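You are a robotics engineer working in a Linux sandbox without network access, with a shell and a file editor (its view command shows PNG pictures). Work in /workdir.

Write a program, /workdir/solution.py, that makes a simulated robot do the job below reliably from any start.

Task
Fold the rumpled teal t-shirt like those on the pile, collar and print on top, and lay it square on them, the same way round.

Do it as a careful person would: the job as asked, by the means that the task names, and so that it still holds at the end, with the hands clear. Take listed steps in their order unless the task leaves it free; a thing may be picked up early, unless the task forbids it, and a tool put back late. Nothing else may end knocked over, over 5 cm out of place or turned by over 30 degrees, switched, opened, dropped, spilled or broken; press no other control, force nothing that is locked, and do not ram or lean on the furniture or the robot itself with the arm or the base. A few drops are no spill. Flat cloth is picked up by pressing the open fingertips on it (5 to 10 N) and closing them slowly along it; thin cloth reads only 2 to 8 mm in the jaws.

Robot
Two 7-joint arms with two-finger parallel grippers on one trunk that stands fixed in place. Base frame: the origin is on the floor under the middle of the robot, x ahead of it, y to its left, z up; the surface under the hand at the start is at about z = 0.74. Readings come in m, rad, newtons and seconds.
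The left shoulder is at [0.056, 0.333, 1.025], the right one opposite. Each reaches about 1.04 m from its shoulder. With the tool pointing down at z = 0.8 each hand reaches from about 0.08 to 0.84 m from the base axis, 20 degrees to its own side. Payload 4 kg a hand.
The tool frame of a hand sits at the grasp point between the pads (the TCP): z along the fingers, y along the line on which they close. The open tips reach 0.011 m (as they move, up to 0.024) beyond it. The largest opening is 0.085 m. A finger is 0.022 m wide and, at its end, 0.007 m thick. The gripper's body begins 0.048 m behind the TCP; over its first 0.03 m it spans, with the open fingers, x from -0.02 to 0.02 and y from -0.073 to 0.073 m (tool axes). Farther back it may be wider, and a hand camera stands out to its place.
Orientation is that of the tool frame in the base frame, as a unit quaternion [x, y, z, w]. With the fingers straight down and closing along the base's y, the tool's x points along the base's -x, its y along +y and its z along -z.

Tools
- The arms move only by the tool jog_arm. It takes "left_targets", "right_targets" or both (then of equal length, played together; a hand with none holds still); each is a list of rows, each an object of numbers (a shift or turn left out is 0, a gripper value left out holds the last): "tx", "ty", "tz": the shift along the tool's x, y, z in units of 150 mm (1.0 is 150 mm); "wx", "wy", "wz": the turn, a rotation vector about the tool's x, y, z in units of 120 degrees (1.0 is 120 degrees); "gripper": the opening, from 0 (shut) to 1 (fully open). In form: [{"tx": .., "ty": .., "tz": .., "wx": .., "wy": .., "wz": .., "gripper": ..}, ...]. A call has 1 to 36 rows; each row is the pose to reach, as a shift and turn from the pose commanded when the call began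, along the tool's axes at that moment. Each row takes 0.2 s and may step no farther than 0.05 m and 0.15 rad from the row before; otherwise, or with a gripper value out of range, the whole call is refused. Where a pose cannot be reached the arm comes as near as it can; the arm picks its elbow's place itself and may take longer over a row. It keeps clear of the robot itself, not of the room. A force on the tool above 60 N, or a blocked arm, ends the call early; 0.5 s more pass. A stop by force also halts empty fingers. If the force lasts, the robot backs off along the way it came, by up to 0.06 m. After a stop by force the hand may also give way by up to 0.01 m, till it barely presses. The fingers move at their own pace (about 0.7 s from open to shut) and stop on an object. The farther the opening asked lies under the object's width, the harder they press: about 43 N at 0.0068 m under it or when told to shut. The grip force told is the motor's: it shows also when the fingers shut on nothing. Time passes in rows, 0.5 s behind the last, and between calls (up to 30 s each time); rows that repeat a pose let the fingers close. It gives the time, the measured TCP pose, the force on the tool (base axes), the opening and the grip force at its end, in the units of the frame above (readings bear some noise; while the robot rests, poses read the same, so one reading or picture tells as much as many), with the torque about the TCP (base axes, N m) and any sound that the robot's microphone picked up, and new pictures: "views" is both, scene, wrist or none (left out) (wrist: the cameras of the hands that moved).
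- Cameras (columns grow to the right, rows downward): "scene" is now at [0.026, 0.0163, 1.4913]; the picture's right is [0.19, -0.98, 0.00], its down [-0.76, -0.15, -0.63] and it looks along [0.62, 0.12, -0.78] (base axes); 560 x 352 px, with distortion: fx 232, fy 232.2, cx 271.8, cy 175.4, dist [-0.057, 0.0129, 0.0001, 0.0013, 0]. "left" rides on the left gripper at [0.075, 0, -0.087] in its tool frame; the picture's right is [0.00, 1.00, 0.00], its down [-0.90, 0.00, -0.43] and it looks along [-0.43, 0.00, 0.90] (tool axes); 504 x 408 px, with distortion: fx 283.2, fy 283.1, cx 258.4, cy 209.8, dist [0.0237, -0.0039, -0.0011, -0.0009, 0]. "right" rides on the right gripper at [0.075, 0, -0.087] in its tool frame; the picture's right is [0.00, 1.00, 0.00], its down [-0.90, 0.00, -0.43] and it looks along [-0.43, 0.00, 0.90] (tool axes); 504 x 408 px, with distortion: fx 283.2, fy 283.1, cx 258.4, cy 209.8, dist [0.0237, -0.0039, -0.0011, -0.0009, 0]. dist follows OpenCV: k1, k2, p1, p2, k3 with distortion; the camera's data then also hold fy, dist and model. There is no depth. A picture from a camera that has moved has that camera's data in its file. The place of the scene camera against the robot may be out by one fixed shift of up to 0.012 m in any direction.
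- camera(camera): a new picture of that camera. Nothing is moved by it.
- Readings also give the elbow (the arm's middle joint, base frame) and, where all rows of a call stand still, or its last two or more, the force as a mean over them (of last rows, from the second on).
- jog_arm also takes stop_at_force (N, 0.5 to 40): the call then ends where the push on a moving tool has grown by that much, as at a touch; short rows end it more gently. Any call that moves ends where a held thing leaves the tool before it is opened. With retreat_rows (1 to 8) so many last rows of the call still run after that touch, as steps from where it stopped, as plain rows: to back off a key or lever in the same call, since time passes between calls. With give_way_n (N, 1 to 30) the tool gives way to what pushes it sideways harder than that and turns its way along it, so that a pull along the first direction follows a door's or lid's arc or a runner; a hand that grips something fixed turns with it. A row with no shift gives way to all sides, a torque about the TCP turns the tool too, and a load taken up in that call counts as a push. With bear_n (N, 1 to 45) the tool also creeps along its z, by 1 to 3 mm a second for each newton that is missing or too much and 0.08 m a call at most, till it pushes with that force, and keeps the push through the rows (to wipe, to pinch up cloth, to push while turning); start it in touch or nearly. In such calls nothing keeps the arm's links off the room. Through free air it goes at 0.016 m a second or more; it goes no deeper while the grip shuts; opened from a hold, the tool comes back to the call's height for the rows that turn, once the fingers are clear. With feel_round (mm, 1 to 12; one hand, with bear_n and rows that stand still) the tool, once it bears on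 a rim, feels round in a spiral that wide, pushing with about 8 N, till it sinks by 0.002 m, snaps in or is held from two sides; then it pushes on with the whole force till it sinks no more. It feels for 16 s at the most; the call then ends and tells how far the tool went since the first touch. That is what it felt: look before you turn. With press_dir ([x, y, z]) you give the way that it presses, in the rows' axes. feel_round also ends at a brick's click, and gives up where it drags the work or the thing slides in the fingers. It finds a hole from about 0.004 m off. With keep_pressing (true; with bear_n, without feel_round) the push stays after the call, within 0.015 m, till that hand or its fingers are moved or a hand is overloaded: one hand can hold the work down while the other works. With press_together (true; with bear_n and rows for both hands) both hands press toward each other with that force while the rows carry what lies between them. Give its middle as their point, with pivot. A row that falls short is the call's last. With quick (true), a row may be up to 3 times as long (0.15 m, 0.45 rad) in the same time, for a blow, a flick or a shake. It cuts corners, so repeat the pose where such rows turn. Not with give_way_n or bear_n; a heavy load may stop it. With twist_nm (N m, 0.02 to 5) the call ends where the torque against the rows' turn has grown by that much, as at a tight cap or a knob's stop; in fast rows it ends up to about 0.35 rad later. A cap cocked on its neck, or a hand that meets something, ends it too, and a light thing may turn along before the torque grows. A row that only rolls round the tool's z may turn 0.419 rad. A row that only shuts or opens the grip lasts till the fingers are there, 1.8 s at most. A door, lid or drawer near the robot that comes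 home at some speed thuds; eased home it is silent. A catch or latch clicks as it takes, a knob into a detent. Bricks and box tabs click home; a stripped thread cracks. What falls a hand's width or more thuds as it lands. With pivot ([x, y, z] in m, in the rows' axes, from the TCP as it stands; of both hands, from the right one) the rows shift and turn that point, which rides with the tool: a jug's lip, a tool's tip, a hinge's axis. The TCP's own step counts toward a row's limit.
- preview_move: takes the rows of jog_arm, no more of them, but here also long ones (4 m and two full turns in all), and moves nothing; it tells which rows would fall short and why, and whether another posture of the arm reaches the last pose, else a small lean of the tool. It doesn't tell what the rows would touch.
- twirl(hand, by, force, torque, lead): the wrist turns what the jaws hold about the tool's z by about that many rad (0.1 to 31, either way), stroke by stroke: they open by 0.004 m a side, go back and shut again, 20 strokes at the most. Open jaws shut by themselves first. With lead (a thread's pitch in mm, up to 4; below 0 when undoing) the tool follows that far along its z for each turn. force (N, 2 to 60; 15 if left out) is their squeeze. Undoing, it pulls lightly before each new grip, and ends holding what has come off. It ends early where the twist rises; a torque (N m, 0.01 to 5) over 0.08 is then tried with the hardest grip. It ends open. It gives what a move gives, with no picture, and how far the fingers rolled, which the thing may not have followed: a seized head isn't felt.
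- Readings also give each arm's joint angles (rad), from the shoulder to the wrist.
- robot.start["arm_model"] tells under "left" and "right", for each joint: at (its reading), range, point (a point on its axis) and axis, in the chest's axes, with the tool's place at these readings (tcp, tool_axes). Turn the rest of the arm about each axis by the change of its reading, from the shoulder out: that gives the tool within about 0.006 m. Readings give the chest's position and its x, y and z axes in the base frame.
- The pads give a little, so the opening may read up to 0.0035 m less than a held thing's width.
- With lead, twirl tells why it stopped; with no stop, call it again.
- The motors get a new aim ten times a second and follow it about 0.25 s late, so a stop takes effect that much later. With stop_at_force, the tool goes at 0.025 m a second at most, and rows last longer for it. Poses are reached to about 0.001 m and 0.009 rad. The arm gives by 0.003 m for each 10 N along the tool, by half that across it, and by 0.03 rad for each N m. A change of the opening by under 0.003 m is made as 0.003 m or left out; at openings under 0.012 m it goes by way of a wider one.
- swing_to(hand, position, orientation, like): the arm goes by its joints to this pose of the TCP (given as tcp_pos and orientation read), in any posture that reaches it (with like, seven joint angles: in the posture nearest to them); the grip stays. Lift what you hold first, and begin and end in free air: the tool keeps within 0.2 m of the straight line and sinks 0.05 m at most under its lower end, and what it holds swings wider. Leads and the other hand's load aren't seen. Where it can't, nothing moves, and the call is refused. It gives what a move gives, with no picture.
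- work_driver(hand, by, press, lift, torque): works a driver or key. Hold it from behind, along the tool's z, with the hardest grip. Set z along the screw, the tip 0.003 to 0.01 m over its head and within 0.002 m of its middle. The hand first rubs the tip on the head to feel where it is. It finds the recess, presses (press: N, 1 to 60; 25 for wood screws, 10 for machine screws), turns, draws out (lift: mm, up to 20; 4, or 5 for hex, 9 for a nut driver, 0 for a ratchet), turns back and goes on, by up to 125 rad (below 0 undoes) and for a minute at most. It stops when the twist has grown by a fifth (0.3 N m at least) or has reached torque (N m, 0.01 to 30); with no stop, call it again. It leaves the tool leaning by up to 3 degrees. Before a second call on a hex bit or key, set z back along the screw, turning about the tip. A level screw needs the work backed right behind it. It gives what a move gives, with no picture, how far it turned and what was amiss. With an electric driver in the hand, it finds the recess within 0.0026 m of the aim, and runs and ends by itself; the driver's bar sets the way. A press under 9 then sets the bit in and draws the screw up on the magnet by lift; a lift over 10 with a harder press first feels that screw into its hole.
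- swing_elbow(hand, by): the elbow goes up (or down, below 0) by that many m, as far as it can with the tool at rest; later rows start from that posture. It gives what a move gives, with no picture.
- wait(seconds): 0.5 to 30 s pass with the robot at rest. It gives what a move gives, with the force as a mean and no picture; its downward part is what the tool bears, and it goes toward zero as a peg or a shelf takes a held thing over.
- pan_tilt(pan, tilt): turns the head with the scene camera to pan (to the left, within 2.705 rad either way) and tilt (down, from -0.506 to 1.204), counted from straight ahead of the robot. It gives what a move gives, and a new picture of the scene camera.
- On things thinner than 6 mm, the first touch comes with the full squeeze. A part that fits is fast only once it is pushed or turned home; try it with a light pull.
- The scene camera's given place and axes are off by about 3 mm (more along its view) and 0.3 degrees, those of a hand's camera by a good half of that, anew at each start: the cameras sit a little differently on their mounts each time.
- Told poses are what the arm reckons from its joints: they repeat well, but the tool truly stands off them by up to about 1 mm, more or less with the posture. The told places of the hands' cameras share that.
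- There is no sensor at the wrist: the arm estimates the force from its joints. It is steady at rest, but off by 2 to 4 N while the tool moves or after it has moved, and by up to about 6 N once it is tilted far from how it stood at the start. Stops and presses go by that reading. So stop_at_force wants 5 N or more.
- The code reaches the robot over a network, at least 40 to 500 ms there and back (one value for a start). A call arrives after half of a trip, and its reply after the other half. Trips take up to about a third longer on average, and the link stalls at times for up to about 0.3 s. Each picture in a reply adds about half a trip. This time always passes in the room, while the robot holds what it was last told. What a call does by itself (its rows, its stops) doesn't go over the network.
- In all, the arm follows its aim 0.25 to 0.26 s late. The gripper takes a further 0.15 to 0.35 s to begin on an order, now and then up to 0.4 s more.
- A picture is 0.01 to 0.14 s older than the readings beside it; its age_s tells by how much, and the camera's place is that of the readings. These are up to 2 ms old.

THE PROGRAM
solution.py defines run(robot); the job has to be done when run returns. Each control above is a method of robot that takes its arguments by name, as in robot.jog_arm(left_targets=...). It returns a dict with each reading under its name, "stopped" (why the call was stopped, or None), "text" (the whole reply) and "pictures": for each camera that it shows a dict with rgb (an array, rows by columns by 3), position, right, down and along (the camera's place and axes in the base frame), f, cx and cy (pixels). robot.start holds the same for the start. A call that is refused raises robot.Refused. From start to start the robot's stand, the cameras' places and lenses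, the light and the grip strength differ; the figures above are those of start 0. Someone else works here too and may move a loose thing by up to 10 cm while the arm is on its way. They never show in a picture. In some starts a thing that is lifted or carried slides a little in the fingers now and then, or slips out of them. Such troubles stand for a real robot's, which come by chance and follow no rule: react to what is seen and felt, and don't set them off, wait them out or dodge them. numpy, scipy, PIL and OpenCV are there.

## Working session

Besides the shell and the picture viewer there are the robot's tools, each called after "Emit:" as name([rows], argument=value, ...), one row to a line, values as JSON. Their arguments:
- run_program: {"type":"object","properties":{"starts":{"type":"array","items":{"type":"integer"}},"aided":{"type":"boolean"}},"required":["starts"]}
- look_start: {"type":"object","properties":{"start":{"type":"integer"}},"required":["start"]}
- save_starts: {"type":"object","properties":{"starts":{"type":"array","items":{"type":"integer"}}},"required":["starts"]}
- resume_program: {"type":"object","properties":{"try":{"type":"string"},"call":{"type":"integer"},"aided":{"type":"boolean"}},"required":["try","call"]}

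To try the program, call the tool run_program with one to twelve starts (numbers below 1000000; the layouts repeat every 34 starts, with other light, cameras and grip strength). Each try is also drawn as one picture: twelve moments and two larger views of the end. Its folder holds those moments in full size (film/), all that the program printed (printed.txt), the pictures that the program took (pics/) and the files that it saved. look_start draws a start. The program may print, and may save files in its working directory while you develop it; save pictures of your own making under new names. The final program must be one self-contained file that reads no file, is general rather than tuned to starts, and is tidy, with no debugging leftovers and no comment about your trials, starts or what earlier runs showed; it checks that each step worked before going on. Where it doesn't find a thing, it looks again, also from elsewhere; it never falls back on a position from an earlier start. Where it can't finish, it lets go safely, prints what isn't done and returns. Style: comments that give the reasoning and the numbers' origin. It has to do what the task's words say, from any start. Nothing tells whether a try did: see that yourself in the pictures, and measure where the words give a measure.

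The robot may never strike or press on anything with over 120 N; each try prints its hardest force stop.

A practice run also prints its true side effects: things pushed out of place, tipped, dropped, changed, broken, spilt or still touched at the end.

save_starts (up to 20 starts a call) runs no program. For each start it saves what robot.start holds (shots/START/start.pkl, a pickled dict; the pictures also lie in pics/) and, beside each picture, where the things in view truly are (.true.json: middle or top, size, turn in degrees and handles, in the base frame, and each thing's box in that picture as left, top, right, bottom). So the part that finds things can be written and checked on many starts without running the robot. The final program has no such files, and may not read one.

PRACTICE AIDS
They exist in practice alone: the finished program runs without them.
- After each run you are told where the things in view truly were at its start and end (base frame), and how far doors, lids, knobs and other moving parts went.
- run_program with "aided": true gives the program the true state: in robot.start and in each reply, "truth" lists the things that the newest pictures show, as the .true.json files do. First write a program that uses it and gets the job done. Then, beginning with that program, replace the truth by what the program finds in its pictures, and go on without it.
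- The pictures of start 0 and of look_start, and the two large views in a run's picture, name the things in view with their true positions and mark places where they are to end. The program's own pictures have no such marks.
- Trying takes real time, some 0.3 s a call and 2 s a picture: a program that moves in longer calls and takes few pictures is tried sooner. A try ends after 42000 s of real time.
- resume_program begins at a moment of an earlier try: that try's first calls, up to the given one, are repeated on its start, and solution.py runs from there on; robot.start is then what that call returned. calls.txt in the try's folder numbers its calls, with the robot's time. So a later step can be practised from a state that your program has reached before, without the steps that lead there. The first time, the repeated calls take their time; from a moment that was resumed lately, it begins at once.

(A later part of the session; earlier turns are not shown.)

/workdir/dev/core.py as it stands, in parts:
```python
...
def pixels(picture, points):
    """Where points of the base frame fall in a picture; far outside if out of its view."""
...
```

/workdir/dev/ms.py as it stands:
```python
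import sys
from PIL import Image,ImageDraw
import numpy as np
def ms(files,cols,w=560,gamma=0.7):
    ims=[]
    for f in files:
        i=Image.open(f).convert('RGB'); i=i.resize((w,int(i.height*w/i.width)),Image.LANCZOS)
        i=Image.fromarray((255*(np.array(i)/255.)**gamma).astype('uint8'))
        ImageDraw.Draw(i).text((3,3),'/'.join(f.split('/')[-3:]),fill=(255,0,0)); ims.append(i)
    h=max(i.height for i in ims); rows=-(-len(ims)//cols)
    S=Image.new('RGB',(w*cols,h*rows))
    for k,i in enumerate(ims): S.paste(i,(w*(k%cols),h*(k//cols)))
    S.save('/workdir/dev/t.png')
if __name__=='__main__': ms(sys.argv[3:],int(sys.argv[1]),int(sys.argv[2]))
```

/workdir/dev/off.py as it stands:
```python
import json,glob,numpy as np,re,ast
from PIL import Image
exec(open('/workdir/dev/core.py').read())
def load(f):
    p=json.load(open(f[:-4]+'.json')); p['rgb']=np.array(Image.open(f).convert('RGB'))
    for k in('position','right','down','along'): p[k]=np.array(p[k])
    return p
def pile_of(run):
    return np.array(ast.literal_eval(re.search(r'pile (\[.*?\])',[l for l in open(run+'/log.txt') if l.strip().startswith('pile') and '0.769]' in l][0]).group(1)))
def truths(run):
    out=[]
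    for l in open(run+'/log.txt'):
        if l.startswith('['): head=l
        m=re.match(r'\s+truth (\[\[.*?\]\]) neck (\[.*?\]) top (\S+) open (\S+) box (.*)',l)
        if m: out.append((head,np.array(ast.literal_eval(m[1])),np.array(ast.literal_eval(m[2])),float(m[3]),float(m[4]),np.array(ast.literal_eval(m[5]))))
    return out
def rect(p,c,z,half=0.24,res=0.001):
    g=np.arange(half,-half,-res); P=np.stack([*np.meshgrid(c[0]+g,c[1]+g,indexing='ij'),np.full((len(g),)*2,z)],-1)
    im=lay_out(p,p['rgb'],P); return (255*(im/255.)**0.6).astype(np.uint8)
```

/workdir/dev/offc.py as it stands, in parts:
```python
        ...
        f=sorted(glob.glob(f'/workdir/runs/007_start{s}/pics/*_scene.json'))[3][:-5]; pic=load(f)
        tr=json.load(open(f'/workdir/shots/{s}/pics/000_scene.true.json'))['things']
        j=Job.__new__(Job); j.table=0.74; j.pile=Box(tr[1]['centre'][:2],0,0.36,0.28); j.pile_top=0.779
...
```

View /workdir/dev/t.png

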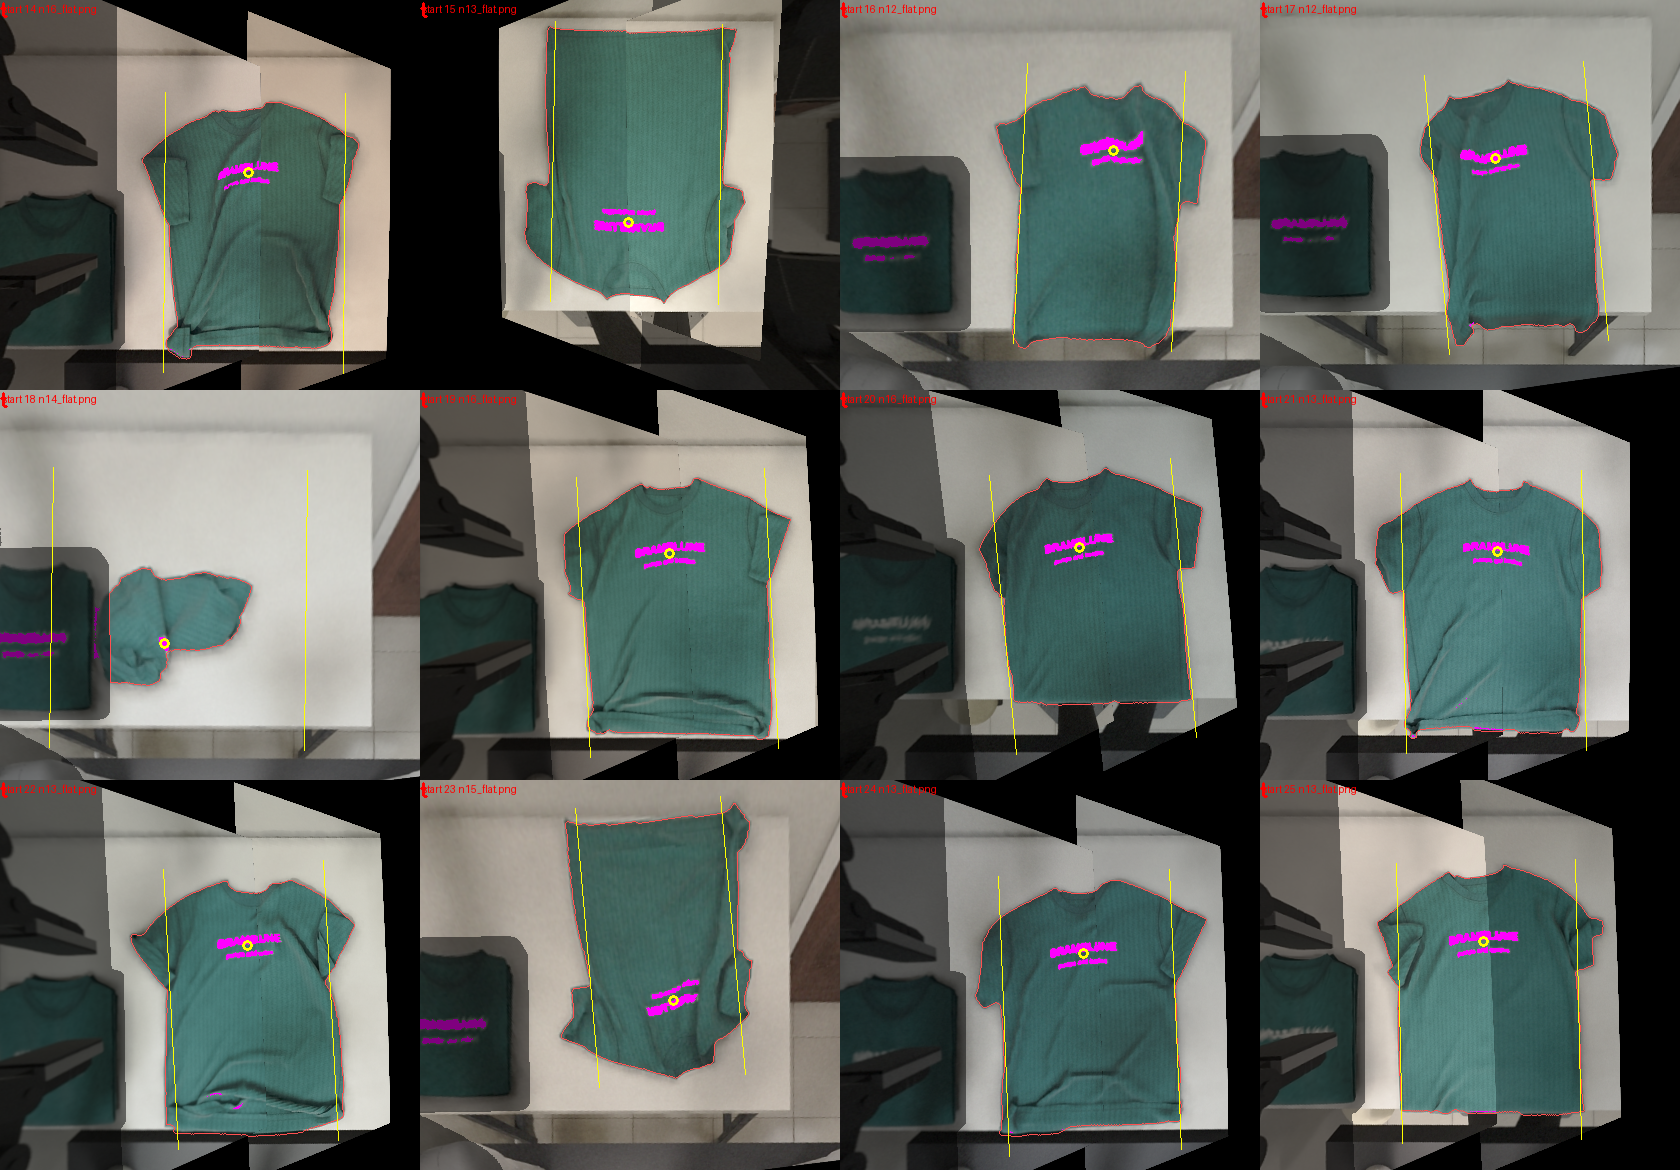

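View /workdir/dev/t1.png

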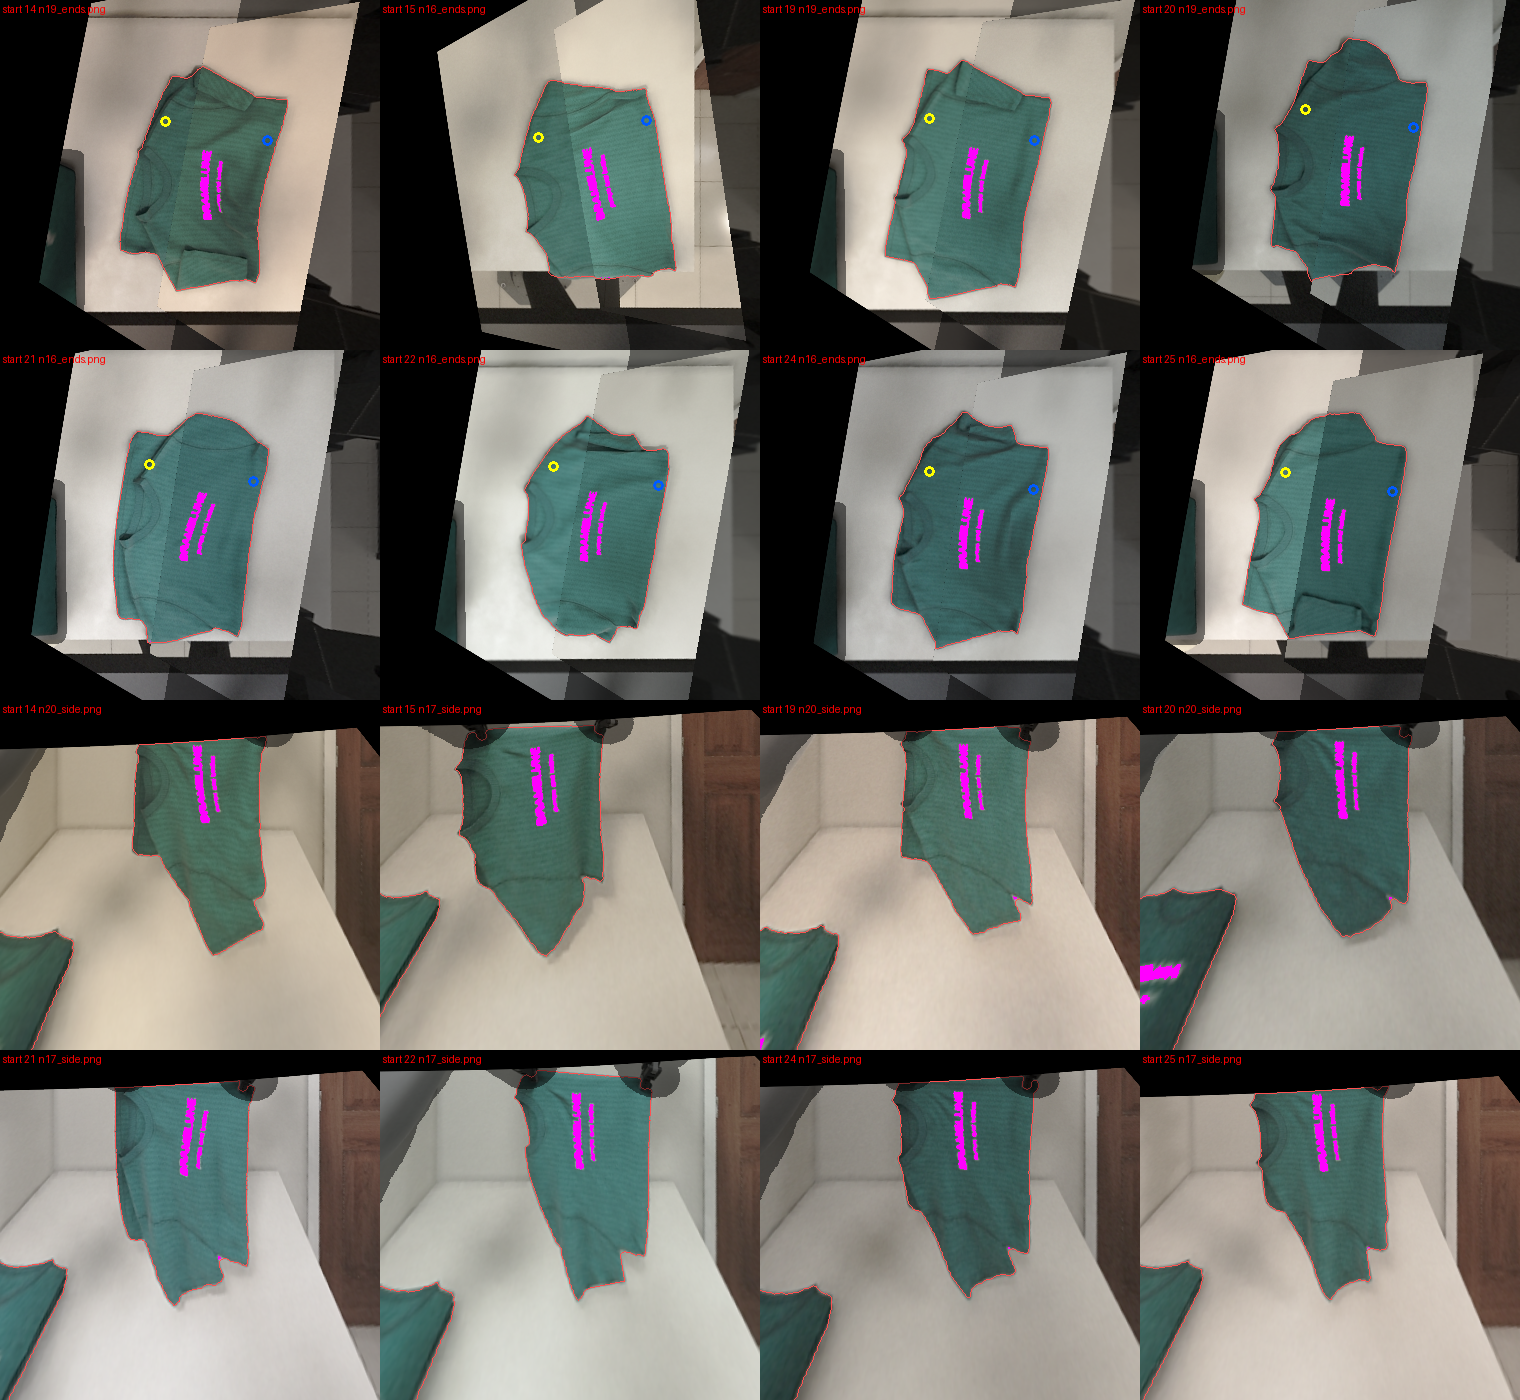

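```bash
cd /workdir/dev; cat > v2.py <<'EOF'
from off import *
ims=[]
def fin(im,t,pts=()):
    px=lambda q:(int(480-q[1]*2000),int(480-q[0]*2000))
    a=math.radians(1.0); R=np.array([[math.cos(a),-math.sin(a)],[math.sin(a),math.cos(a)]])
    cv2.polylines(im,[np.array([px(R@[0.186*i,0.143*j]) for i,j in((1,1),(1,-1),(-1,-1),(-1,1))])],True,(255,255,0),1)
    for k in range(-20,21,2): cv2.line(im,px((k/100,0.2)),px((k/100,0.19-0.01*(k%10==0))),(255,0,0),1)
    cv2.putText(im,t,(3,18),0,0.6,(255,0,0),2); return im
best=[]
for run in sorted(glob.glob('/workdir/runs/009_start*'))+sorted(glob.glob('/workdir/runs/011_start*')):
    try: c=pile_of(run)
    except Exception:
        s=int(run.split('start')[-1]); c=np.array(json.load(open(f'/workdir/shots/{s}/pics/000_scene.true.json'))['things'][1]['centre'])
    for f in sorted(glob.glob(run+'/pics/*_left.json'))[:4]:
        p=load(f[:-5]+'.png'); q=pixels(p,np.array([[c[0]+0.19*i,c[1]+0.145*j,0.775] for i in(1,-1) for j in(1,-1)]))
        if q.min()>0 and q[:,0].max()<504 and q[:,1].max()<300: best.append((np.linalg.norm(p['position'][:2]-c[:2]),f,c))
best.sort(key=lambda b:b[0]); print(len(best),[(round(b[0],2),b[1][14:]) for b in best[:6]])
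for d,f,c in best[:2]: ims.append(fin(rect(load(f[:-5]+'.png'),c,0.773,res=0.0005),f[14:]))
Image.fromarray(np.hstack(ims)).save('t.png')
EOF
python v2.py
```

```text
26 [(np.float64(0.02), '011_start20/pics/012_left.json'), (np.float64(0.02), '011_start19/pics/012_left.json'), (np.float64(0.14), '009_start0/pics/011_left.json'), (np.float64(0.14), '009_start5/pics/011_left.json'), (np.float64(0.15), '009_start2/pics/011_left.json'), (np.float64(0.16), '009_start9/pics/011_left.json')]
```

View /workdir/dev/t.png

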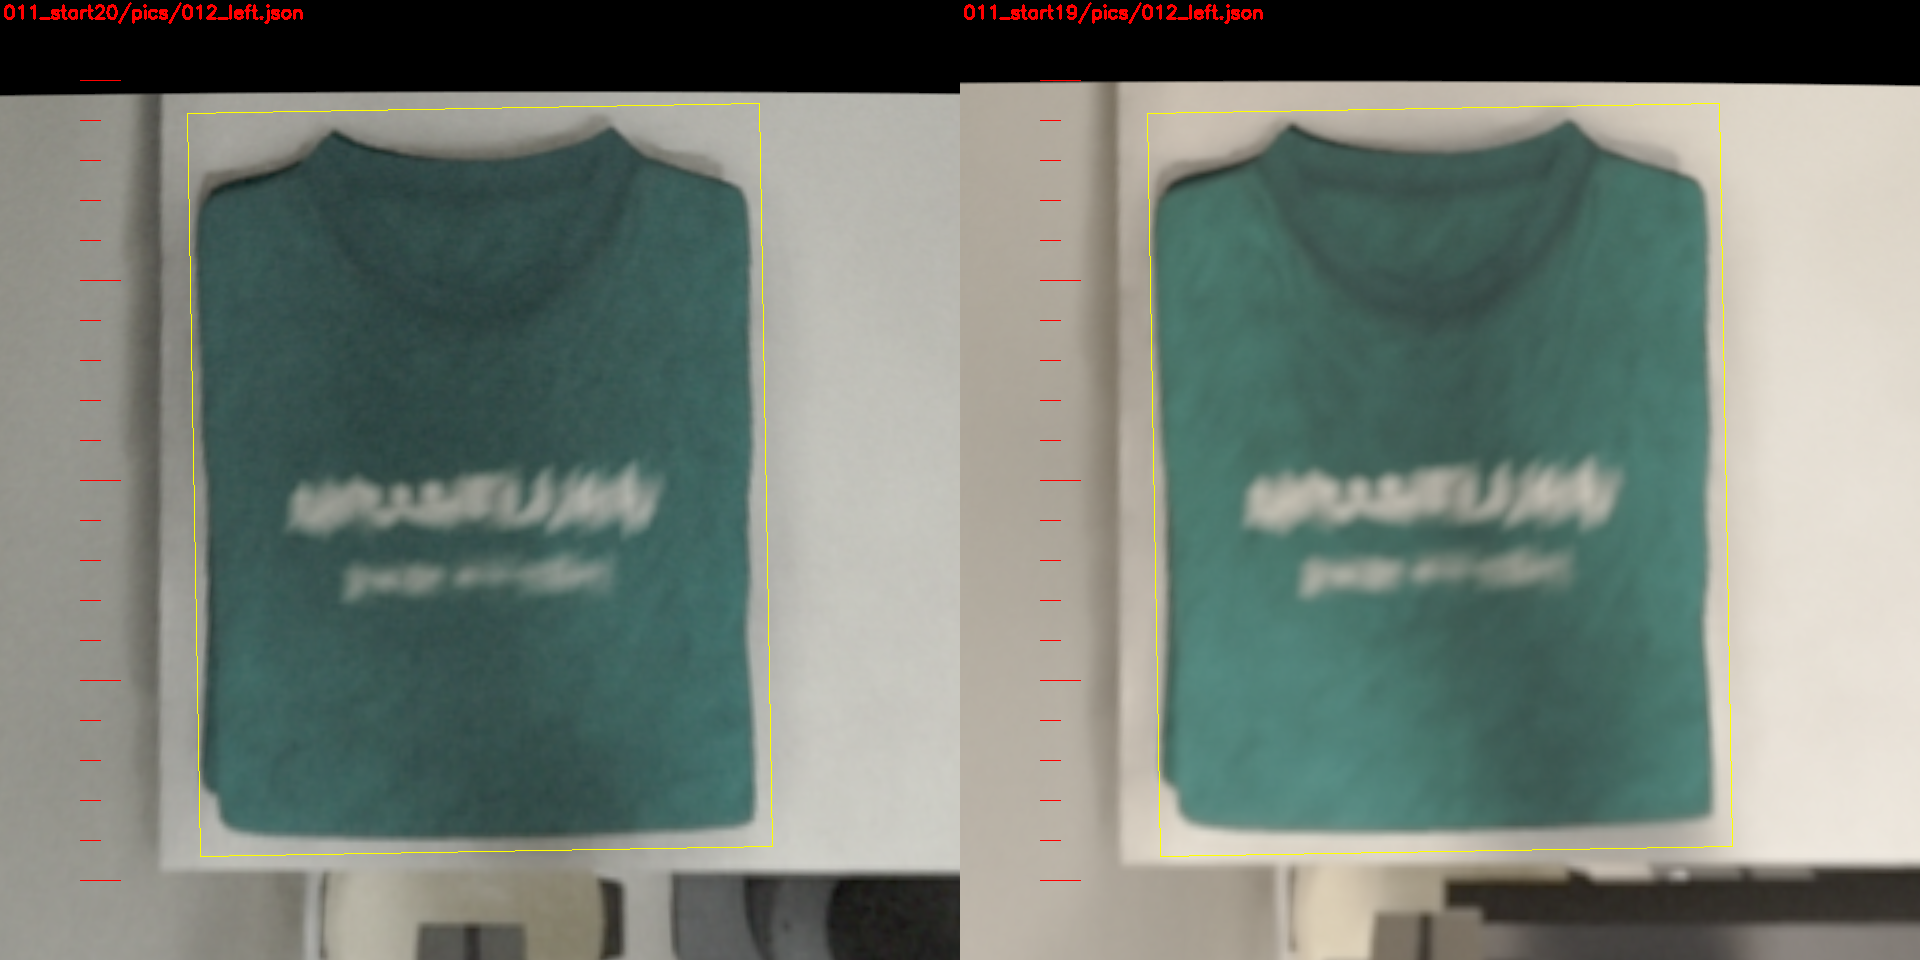

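```bash
cd /workdir/dev; cat > v3.py <<'EOF'
from off import *
import sys
ims=[]
for s in sys.argv[2].split(','):
    run=f'/workdir/runs/{sys.argv[1]}_start{s}'; c=pile_of(run)
    p=load(sorted(glob.glob(run+'/pics/*_scene.png'))[-1]); u,v=pixels(p,np.array([c[0],c[1],0.79]))
    im=Image.fromarray((255*(p['rgb']/255.)**0.55).astype(np.uint8)).crop((u-85,v-70,u+75,v+80)).resize((480,450),Image.BICUBIC); im=np.array(im)
    cv2.putText(im,f'{s} top {truths(run)[-1][3]}',(3,18),0,0.6,(255,0,0),2); ims.append(im)
ims+=[ims[0]*0]*(-len(ims)%4)
Image.fromarray(np.vstack([np.hstack(ims[i:i+4]) for i in range(0,len(ims),4)])).save('t.png')
EOF
python v3.py 011 14,15,19,20,21,22,25; ls ../runs/011_start22/pics | grep png | tail -22 | tr '\n' ' '; cd ../runs/011_start22/pics; python ../../../dev/ms.py 3 504 $(ls *_left.png | tail -4 | head -3) $(ls *_right.png | tail -4 | head -3) 2>/dev/null; cp /workdir/dev/t.png /workdir/dev/t1.png; cd /workdir/dev;  python v3.py 011 14,15,19,20,21,22,25
```

```text
048_left.png 048_right.png 048_scene.png 050_left.png 050_right.png 050_scene.png 051_left.png 051_right.png 051_scene.png 052_left.png 052_right.png 052_scene.png 054_left.png 054_right.png 054_scene.png 055_left.png 055_right.png 055_scene.png 056_scene.png 058_left.png 058_right.png 058_scene.png 
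```

View /workdir/dev/t.png

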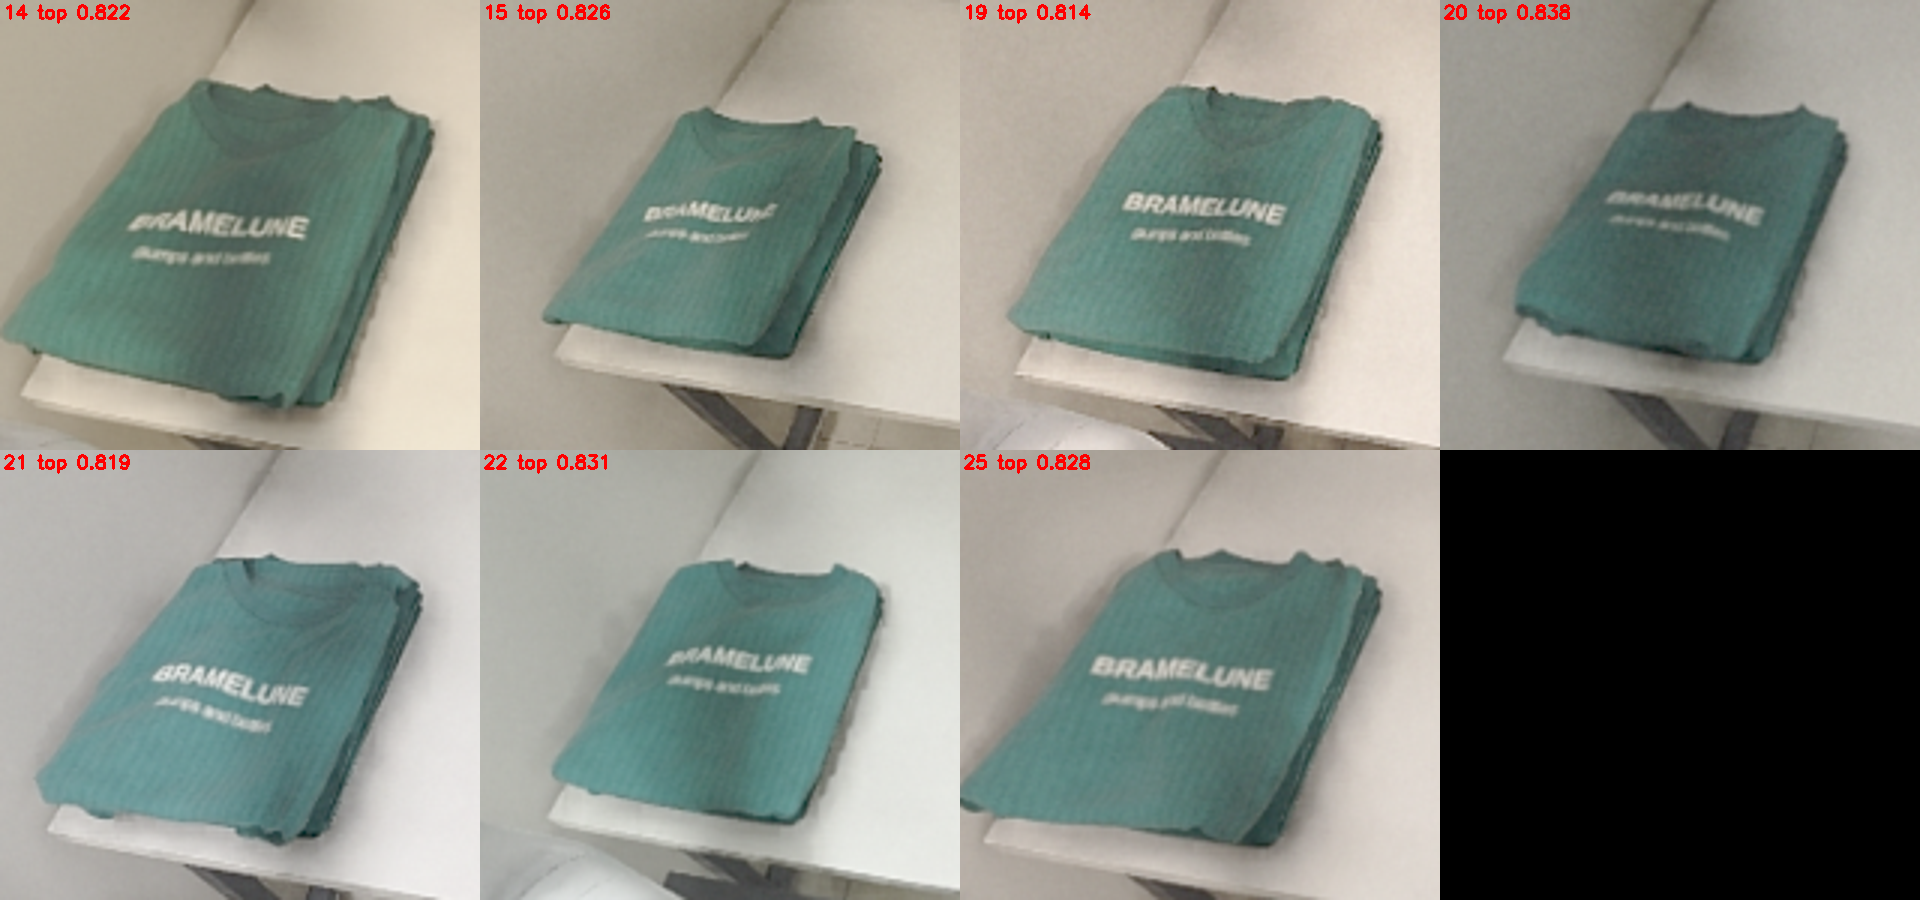

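View /workdir/dev/t1.png

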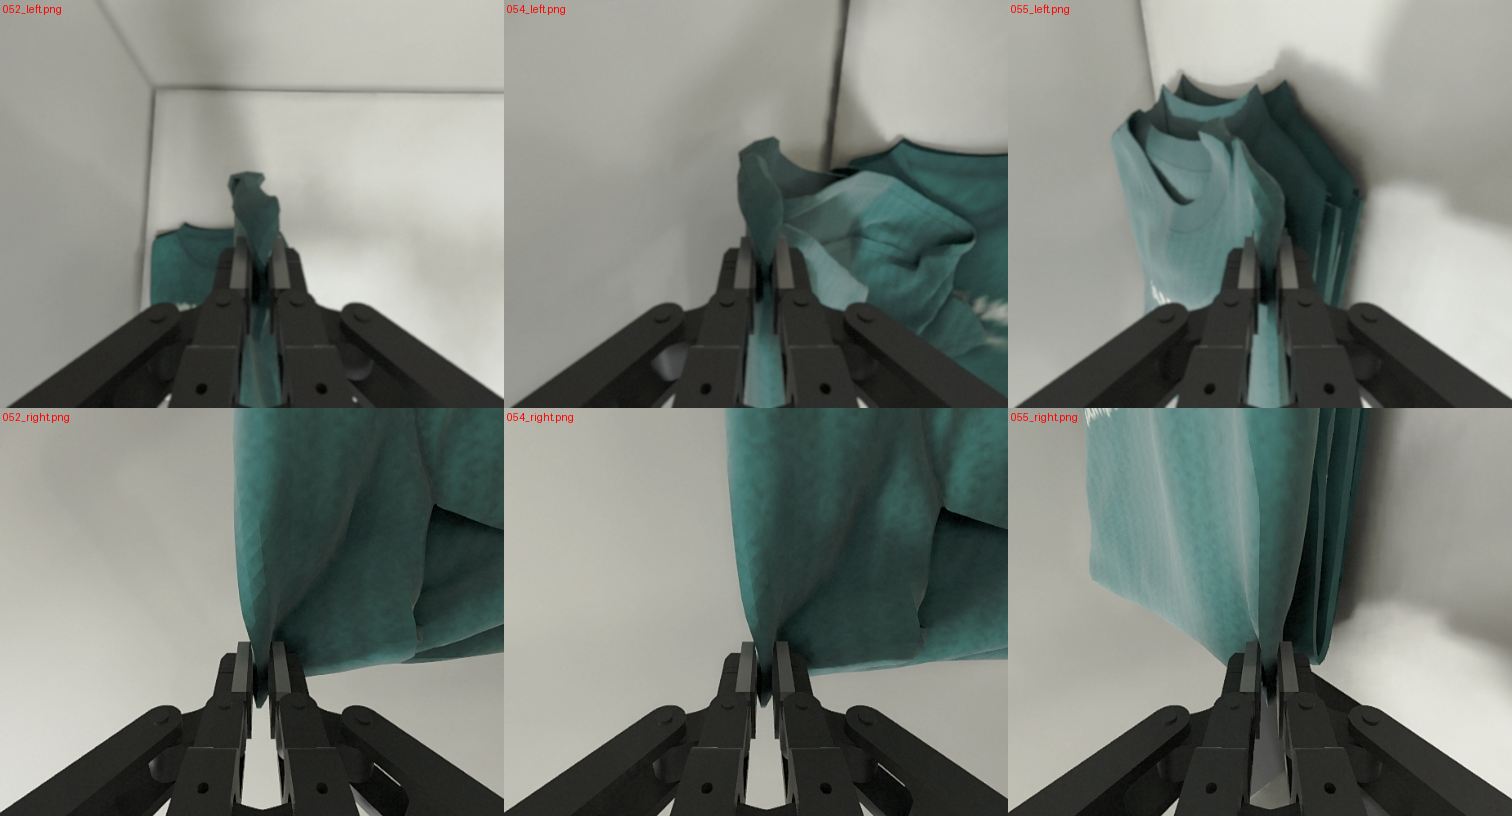

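```bash
cd /workdir/runs; grep -v -E "truth|fresh" 011_start24/log.txt | awk '/== halved/{f=1} f' | cut -c1-150 | sed -n 6,30p; echo; for s in 14 19 22 20 21 25 15; do echo $s; grep -v -E "truth|fresh" 011_start$s/log.txt | awk '/== halved/{f=1} f' | grep " q " | sed -n '6,10p'; done
```

```text
[153.1|4556] L[0.67, 0.1, 0.853] F[1, 1, -1] o60.5 R[0.625, -0.16, 0.855] F[-1, -1, -1] o60.0 
      q [0.6, 1.03, 0.7, 0.86, -0.59, 1.42, -1.48] [0.28, 0.82, -0.03, 1.18, 0.03, 1.16, 1.09]
[155.0|4582] L[0.671, 0.1, 0.746] F[1, -1, -1] o60.5 R[0.625, -0.16, 0.747] F[-1, 0, 2] o60.0 
      q [0.62, 1.15, 0.68, 0.98, -0.66, 1.2, -1.42] [0.28, 0.95, -0.01, 1.28, 0.01, 0.92, 1.1]
[158.8|4978] L[0.673, 0.099, 0.744] F[1, -1, 8] o6.7 R[0.627, -0.158, 0.744] F[-3, 0, 7] o7.5 
      q [0.61, 1.14, 0.68, 0.98, -0.66, 1.19, -1.42] [0.28, 0.95, -0.02, 1.28, 0.01, 0.91, 1.1]
[162.5|5411] L[0.588, 0.144, 1.286] F[1, -4, 0] o6.5 R[0.539, -0.128, 1.287] F[0, 2, 0] o7.3 
      q [0.65, 0.44, 0.82, 0.58, -0.48, 1.8, -1.56] [0.37, 0.37, -0.06, 0.57, 0.03, 1.86, 0.99]
[171.1|5782] L[0.519, 0.373, 1.289] F[-1, -2, 0] o6.5 R[0.242, 0.376, 1.289] F[2, -1, 2] o6.7 
      q [0.73, -0.08, 0.79, 1.22, 0.02, 1.38, 0.08] [1.6, 0.24, 0.36, 1.66, -2.76, 0.2, 1.12]
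[173.2|5877] L[0.519, 0.373, 1.289] F[-1, -1, 0] o6.5 R[0.241, 0.377, 1.288] F[4, -1, 1] o6.7 
      q [0.73, -0.07, 0.79, 1.22, 0.02, 1.39, 0.08] [1.63, 0.24, 0.39, 1.67, -2.79, 0.21, 1.14]
[176.8|6033] L[0.517, 0.576, 1.087] F[-2, -1, -1] o6.0 R[0.239, 0.559, 1.104] F[3, -1, 1] o6.7 
      q [0.19, 0.2, 0.61, 1.58, 0.2, 1.0, 0.31] [1.63, 0.85, 0.44, 1.31, -3.06, 0.41, 1.16]
[180.6|6186] L[0.421, 0.419, 1.04] F[2, -1, 0] o45.5 R[0.237, 0.559, 1.104] F[1, 0, 2] o6.7 
      q [0.2, 0.16, 0.52, 1.66, -0.08, 1.35, 0.34] [1.63, 0.85, 0.44, 1.31, -3.06, 0.41, 1.16]
[182.6|6259] L[0.421, 0.42, 1.04] F[1, -1, 0] o45.5 R[0.237, 0.559, 1.14] F[1, -1, 0] o6.7 
      q [0.2, 0.16, 0.52, 1.65, -0.08, 1.35, 0.34] [1.64, 0.8, 0.46, 1.27, -2.97, 0.33, 1.08]
[185.8|6347] L[0.419, 0.42, 1.039] F[2, 0, -1] o44.7 R[0.237, 0.559, 1.14] F[1, -1, 1] o6.7 
      q [0.23, 0.16, 0.56, 1.66, -0.09, 1.35, 0.35] [1.64, 0.8, 0.46, 1.27, -2.97, 0.33, 1.08]
[186.9|6379] L[0.419, 0.42, 1.039] F[2, 0, -1] o44.7 R[0.237, 0.559, 1.144] F[0, -1, -1] o6.7 
      q [0.23, 0.16, 0.56, 1.66, -0.09, 1.35, 0.35] [1.64, 0.8, 0.46, 1.27, -2.97, 0.32, 1.08]
[190.2|6465] L[0.42, 0.42, 1.04] F[1, -1, -1] o45.2 R[0.237, 0.559, 1.144] F[-1, 0, -1] o6.7 
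      q [0.19, 0.16, 0.53, 1.65, -0.08, 1.36, 0.35] [1.64, 0.8, 0.46, 1.27, -2.97, 0.32, 1.08]
[192.0|6516] L[0.42, 0.42, 1.04] F[1, -1, -1] o45.2 R[0.237, 0.559, 1.154] F[0, 0, 2] o6.7 

14
      q [0.69, 0.42, 0.87, 0.61, -0.5, 1.79, -1.54] [0.25, 0.39, -0.44, 0.56, 0.25, 1.85, 0.87]
      q [0.86, -0.14, 0.84, 1.26, 0.1, 1.38, 0.0] [0.56, 0.42, -1.06, 1.63, -0.87, -0.37, -0.4]
      q [0.86, -0.14, 0.84, 1.25, 0.1, 1.38, 0.0] [0.56, 0.42, -1.06, 1.63, -0.87, -0.37, -0.4]
      q [0.23, 0.23, 0.7, 1.69, 0.2, 0.87, 0.33] [1.02, 1.17, -0.95, 1.14, -0.39, -0.61, -0.42]
      q [0.64, 0.78, 0.56, 1.8, 0.15, 0.76, -0.32] [0.78, 1.1, -0.94, 1.4, -1.99, -0.65, 1.13]
19
      q [0.61, 0.42, 0.66, 0.59, -0.37, 1.77, -1.57] [0.26, 0.36, -0.37, 0.62, 0.2, 1.83, 0.86]
      q [0.53, -0.07, 0.7, 1.23, -0.04, 1.36, 0.15] [0.66, 0.46, -0.97, 1.58, -0.84, -0.37, -0.41]
      q [0.53, -0.06, 0.7, 1.23, -0.04, 1.36, 0.15] [0.66, 0.46, -0.97, 1.58, -0.83, -0.37, -0.41]
      q [0.16, 0.22, 0.59, 1.6, 0.24, 0.96, 0.27] [1.03, 1.13, -0.9, 1.14, -0.42, -0.57, -0.43]
      q [0.58, 0.79, 0.47, 1.75, 0.24, 0.8, -0.42] [1.45, 0.91, 0.4, 1.43, -0.99, 0.56, -0.46]
22
      q [0.69, 0.43, 0.9, 0.59, -0.52, 1.8, -1.54] [0.28, 0.36, -0.27, 0.6, 0.12, 1.83, 0.93]
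      q [0.88, -0.11, 0.88, 1.23, 0.08, 1.38, 0.01] [1.34, 0.21, 0.07, 1.7, -2.83, 0.23, 1.26]
      q [0.88, -0.11, 0.88, 1.23, 0.08, 1.38, 0.01] [1.34, 0.21, 0.07, 1.7, -2.83, 0.23, 1.26]
      q [0.36, 0.27, 0.88, 1.67, 0.11, 0.87, 0.39] [1.63, 0.98, 0.48, 1.23, -3.06, 0.48, 1.1]
      q [0.96, 1.12, 0.8, 1.61, 0.14, 0.99, -0.49] [1.31, 0.89, 0.25, 1.87, -2.34, 0.69, 1.02]
20
      q [0.58, 0.4, 0.61, 0.61, -0.34, 1.77, -1.6] [0.26, 0.39, -0.34, 0.56, 0.18, 1.85, 0.94]
      q [0.27, 0.22, 0.5, 0.96, -0.21, 1.41, 0.16] [0.75, 0.3, -0.41, 1.6, -2.33, 0.23, 0.9]
      q [0.27, 0.22, 0.5, 0.96, -0.21, 1.41, 0.16] [0.75, 0.3, -0.41, 1.6, -2.33, 0.23, 0.9]
      q [0.13, 0.52, 0.63, 1.37, 0.03, 0.94, 0.37] [1.29, 1.05, 0.1, 1.07, -2.91, 0.44, 1.27]
      q [0.55, 0.98, 0.62, 1.36, -0.0, 0.98, -0.14] [0.74, 1.09, -0.76, 1.23, -2.44, -0.6, 1.62]
21
      q [0.38, 0.38, 0.32, 0.59, -0.18, 1.8, -1.6] [0.55, 0.37, 0.16, 0.61, -0.1, 1.77, 0.97]
      q [-0.04, 0.09, 0.29, 1.1, -0.21, 1.4, 0.3] [1.38, 0.37, 0.22, 1.5, -2.36, 0.24, 0.74]
      q [-0.04, 0.09, 0.29, 1.09, -0.21, 1.4, 0.3] [1.37, 0.37, 0.21, 1.5, -2.35, 0.24, 0.74]
      q [-0.09, 0.38, 0.45, 1.46, 0.15, 0.91, 0.4] [1.52, 1.13, 0.49, 0.89, -2.85, 0.31, 0.86]
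      q [0.44, 0.83, 0.46, 1.63, 0.23, 0.8, -0.28] [0.84, 1.15, -0.83, 1.15, -2.26, -0.66, 1.46]
25
      q [0.39, 0.37, 0.33, 0.6, -0.18, 1.78, -1.56] [0.41, 0.4, -0.21, 0.55, 0.12, 1.81, 0.86]
      q [-0.08, 0.11, 0.29, 1.06, -0.24, 1.4, 0.34] [0.81, 0.5, -0.69, 1.4, -0.82, -0.2, -0.48]
      q [-0.08, 0.12, 0.29, 1.06, -0.23, 1.4, 0.34] [0.8, 0.5, -0.7, 1.41, -0.81, -0.21, -0.48]
      q [-0.08, 0.39, 0.45, 1.4, 0.15, 0.96, 0.4] [1.12, 1.2, -0.72, 0.81, -0.51, -0.33, -0.43]
      q [0.43, 0.84, 0.45, 1.6, 0.24, 0.82, -0.27] [1.37, 1.02, 0.4, 1.14, -0.85, 0.69, -0.65]
15
      q [0.2, 0.27, 0.08, 0.71, -0.04, 1.83, -1.86] [0.48, 0.42, -0.12, 0.59, 0.08, 1.61, 1.17]
      q [-0.41, 0.29, -0.08, 0.84, -0.17, 1.45, 0.3] [0.84, 0.6, -0.61, 1.22, -0.92, -0.08, -0.33]
      q [-0.41, 0.29, -0.08, 0.84, -0.17, 1.45, 0.3] [0.84, 0.6, -0.61, 1.22, -0.92, -0.08, -0.33]
      q [-0.4, 0.54, 0.07, 1.17, 0.3, 1.02, 0.33] [1.18, 1.54, -1.34, 0.3, 0.2, -0.15, -0.43]
      q [0.14, 0.89, 0.2, 1.4, 0.45, 0.92, -0.31] [1.27, 1.24, 0.44, 0.62, -0.77, 0.94, -0.84]
```

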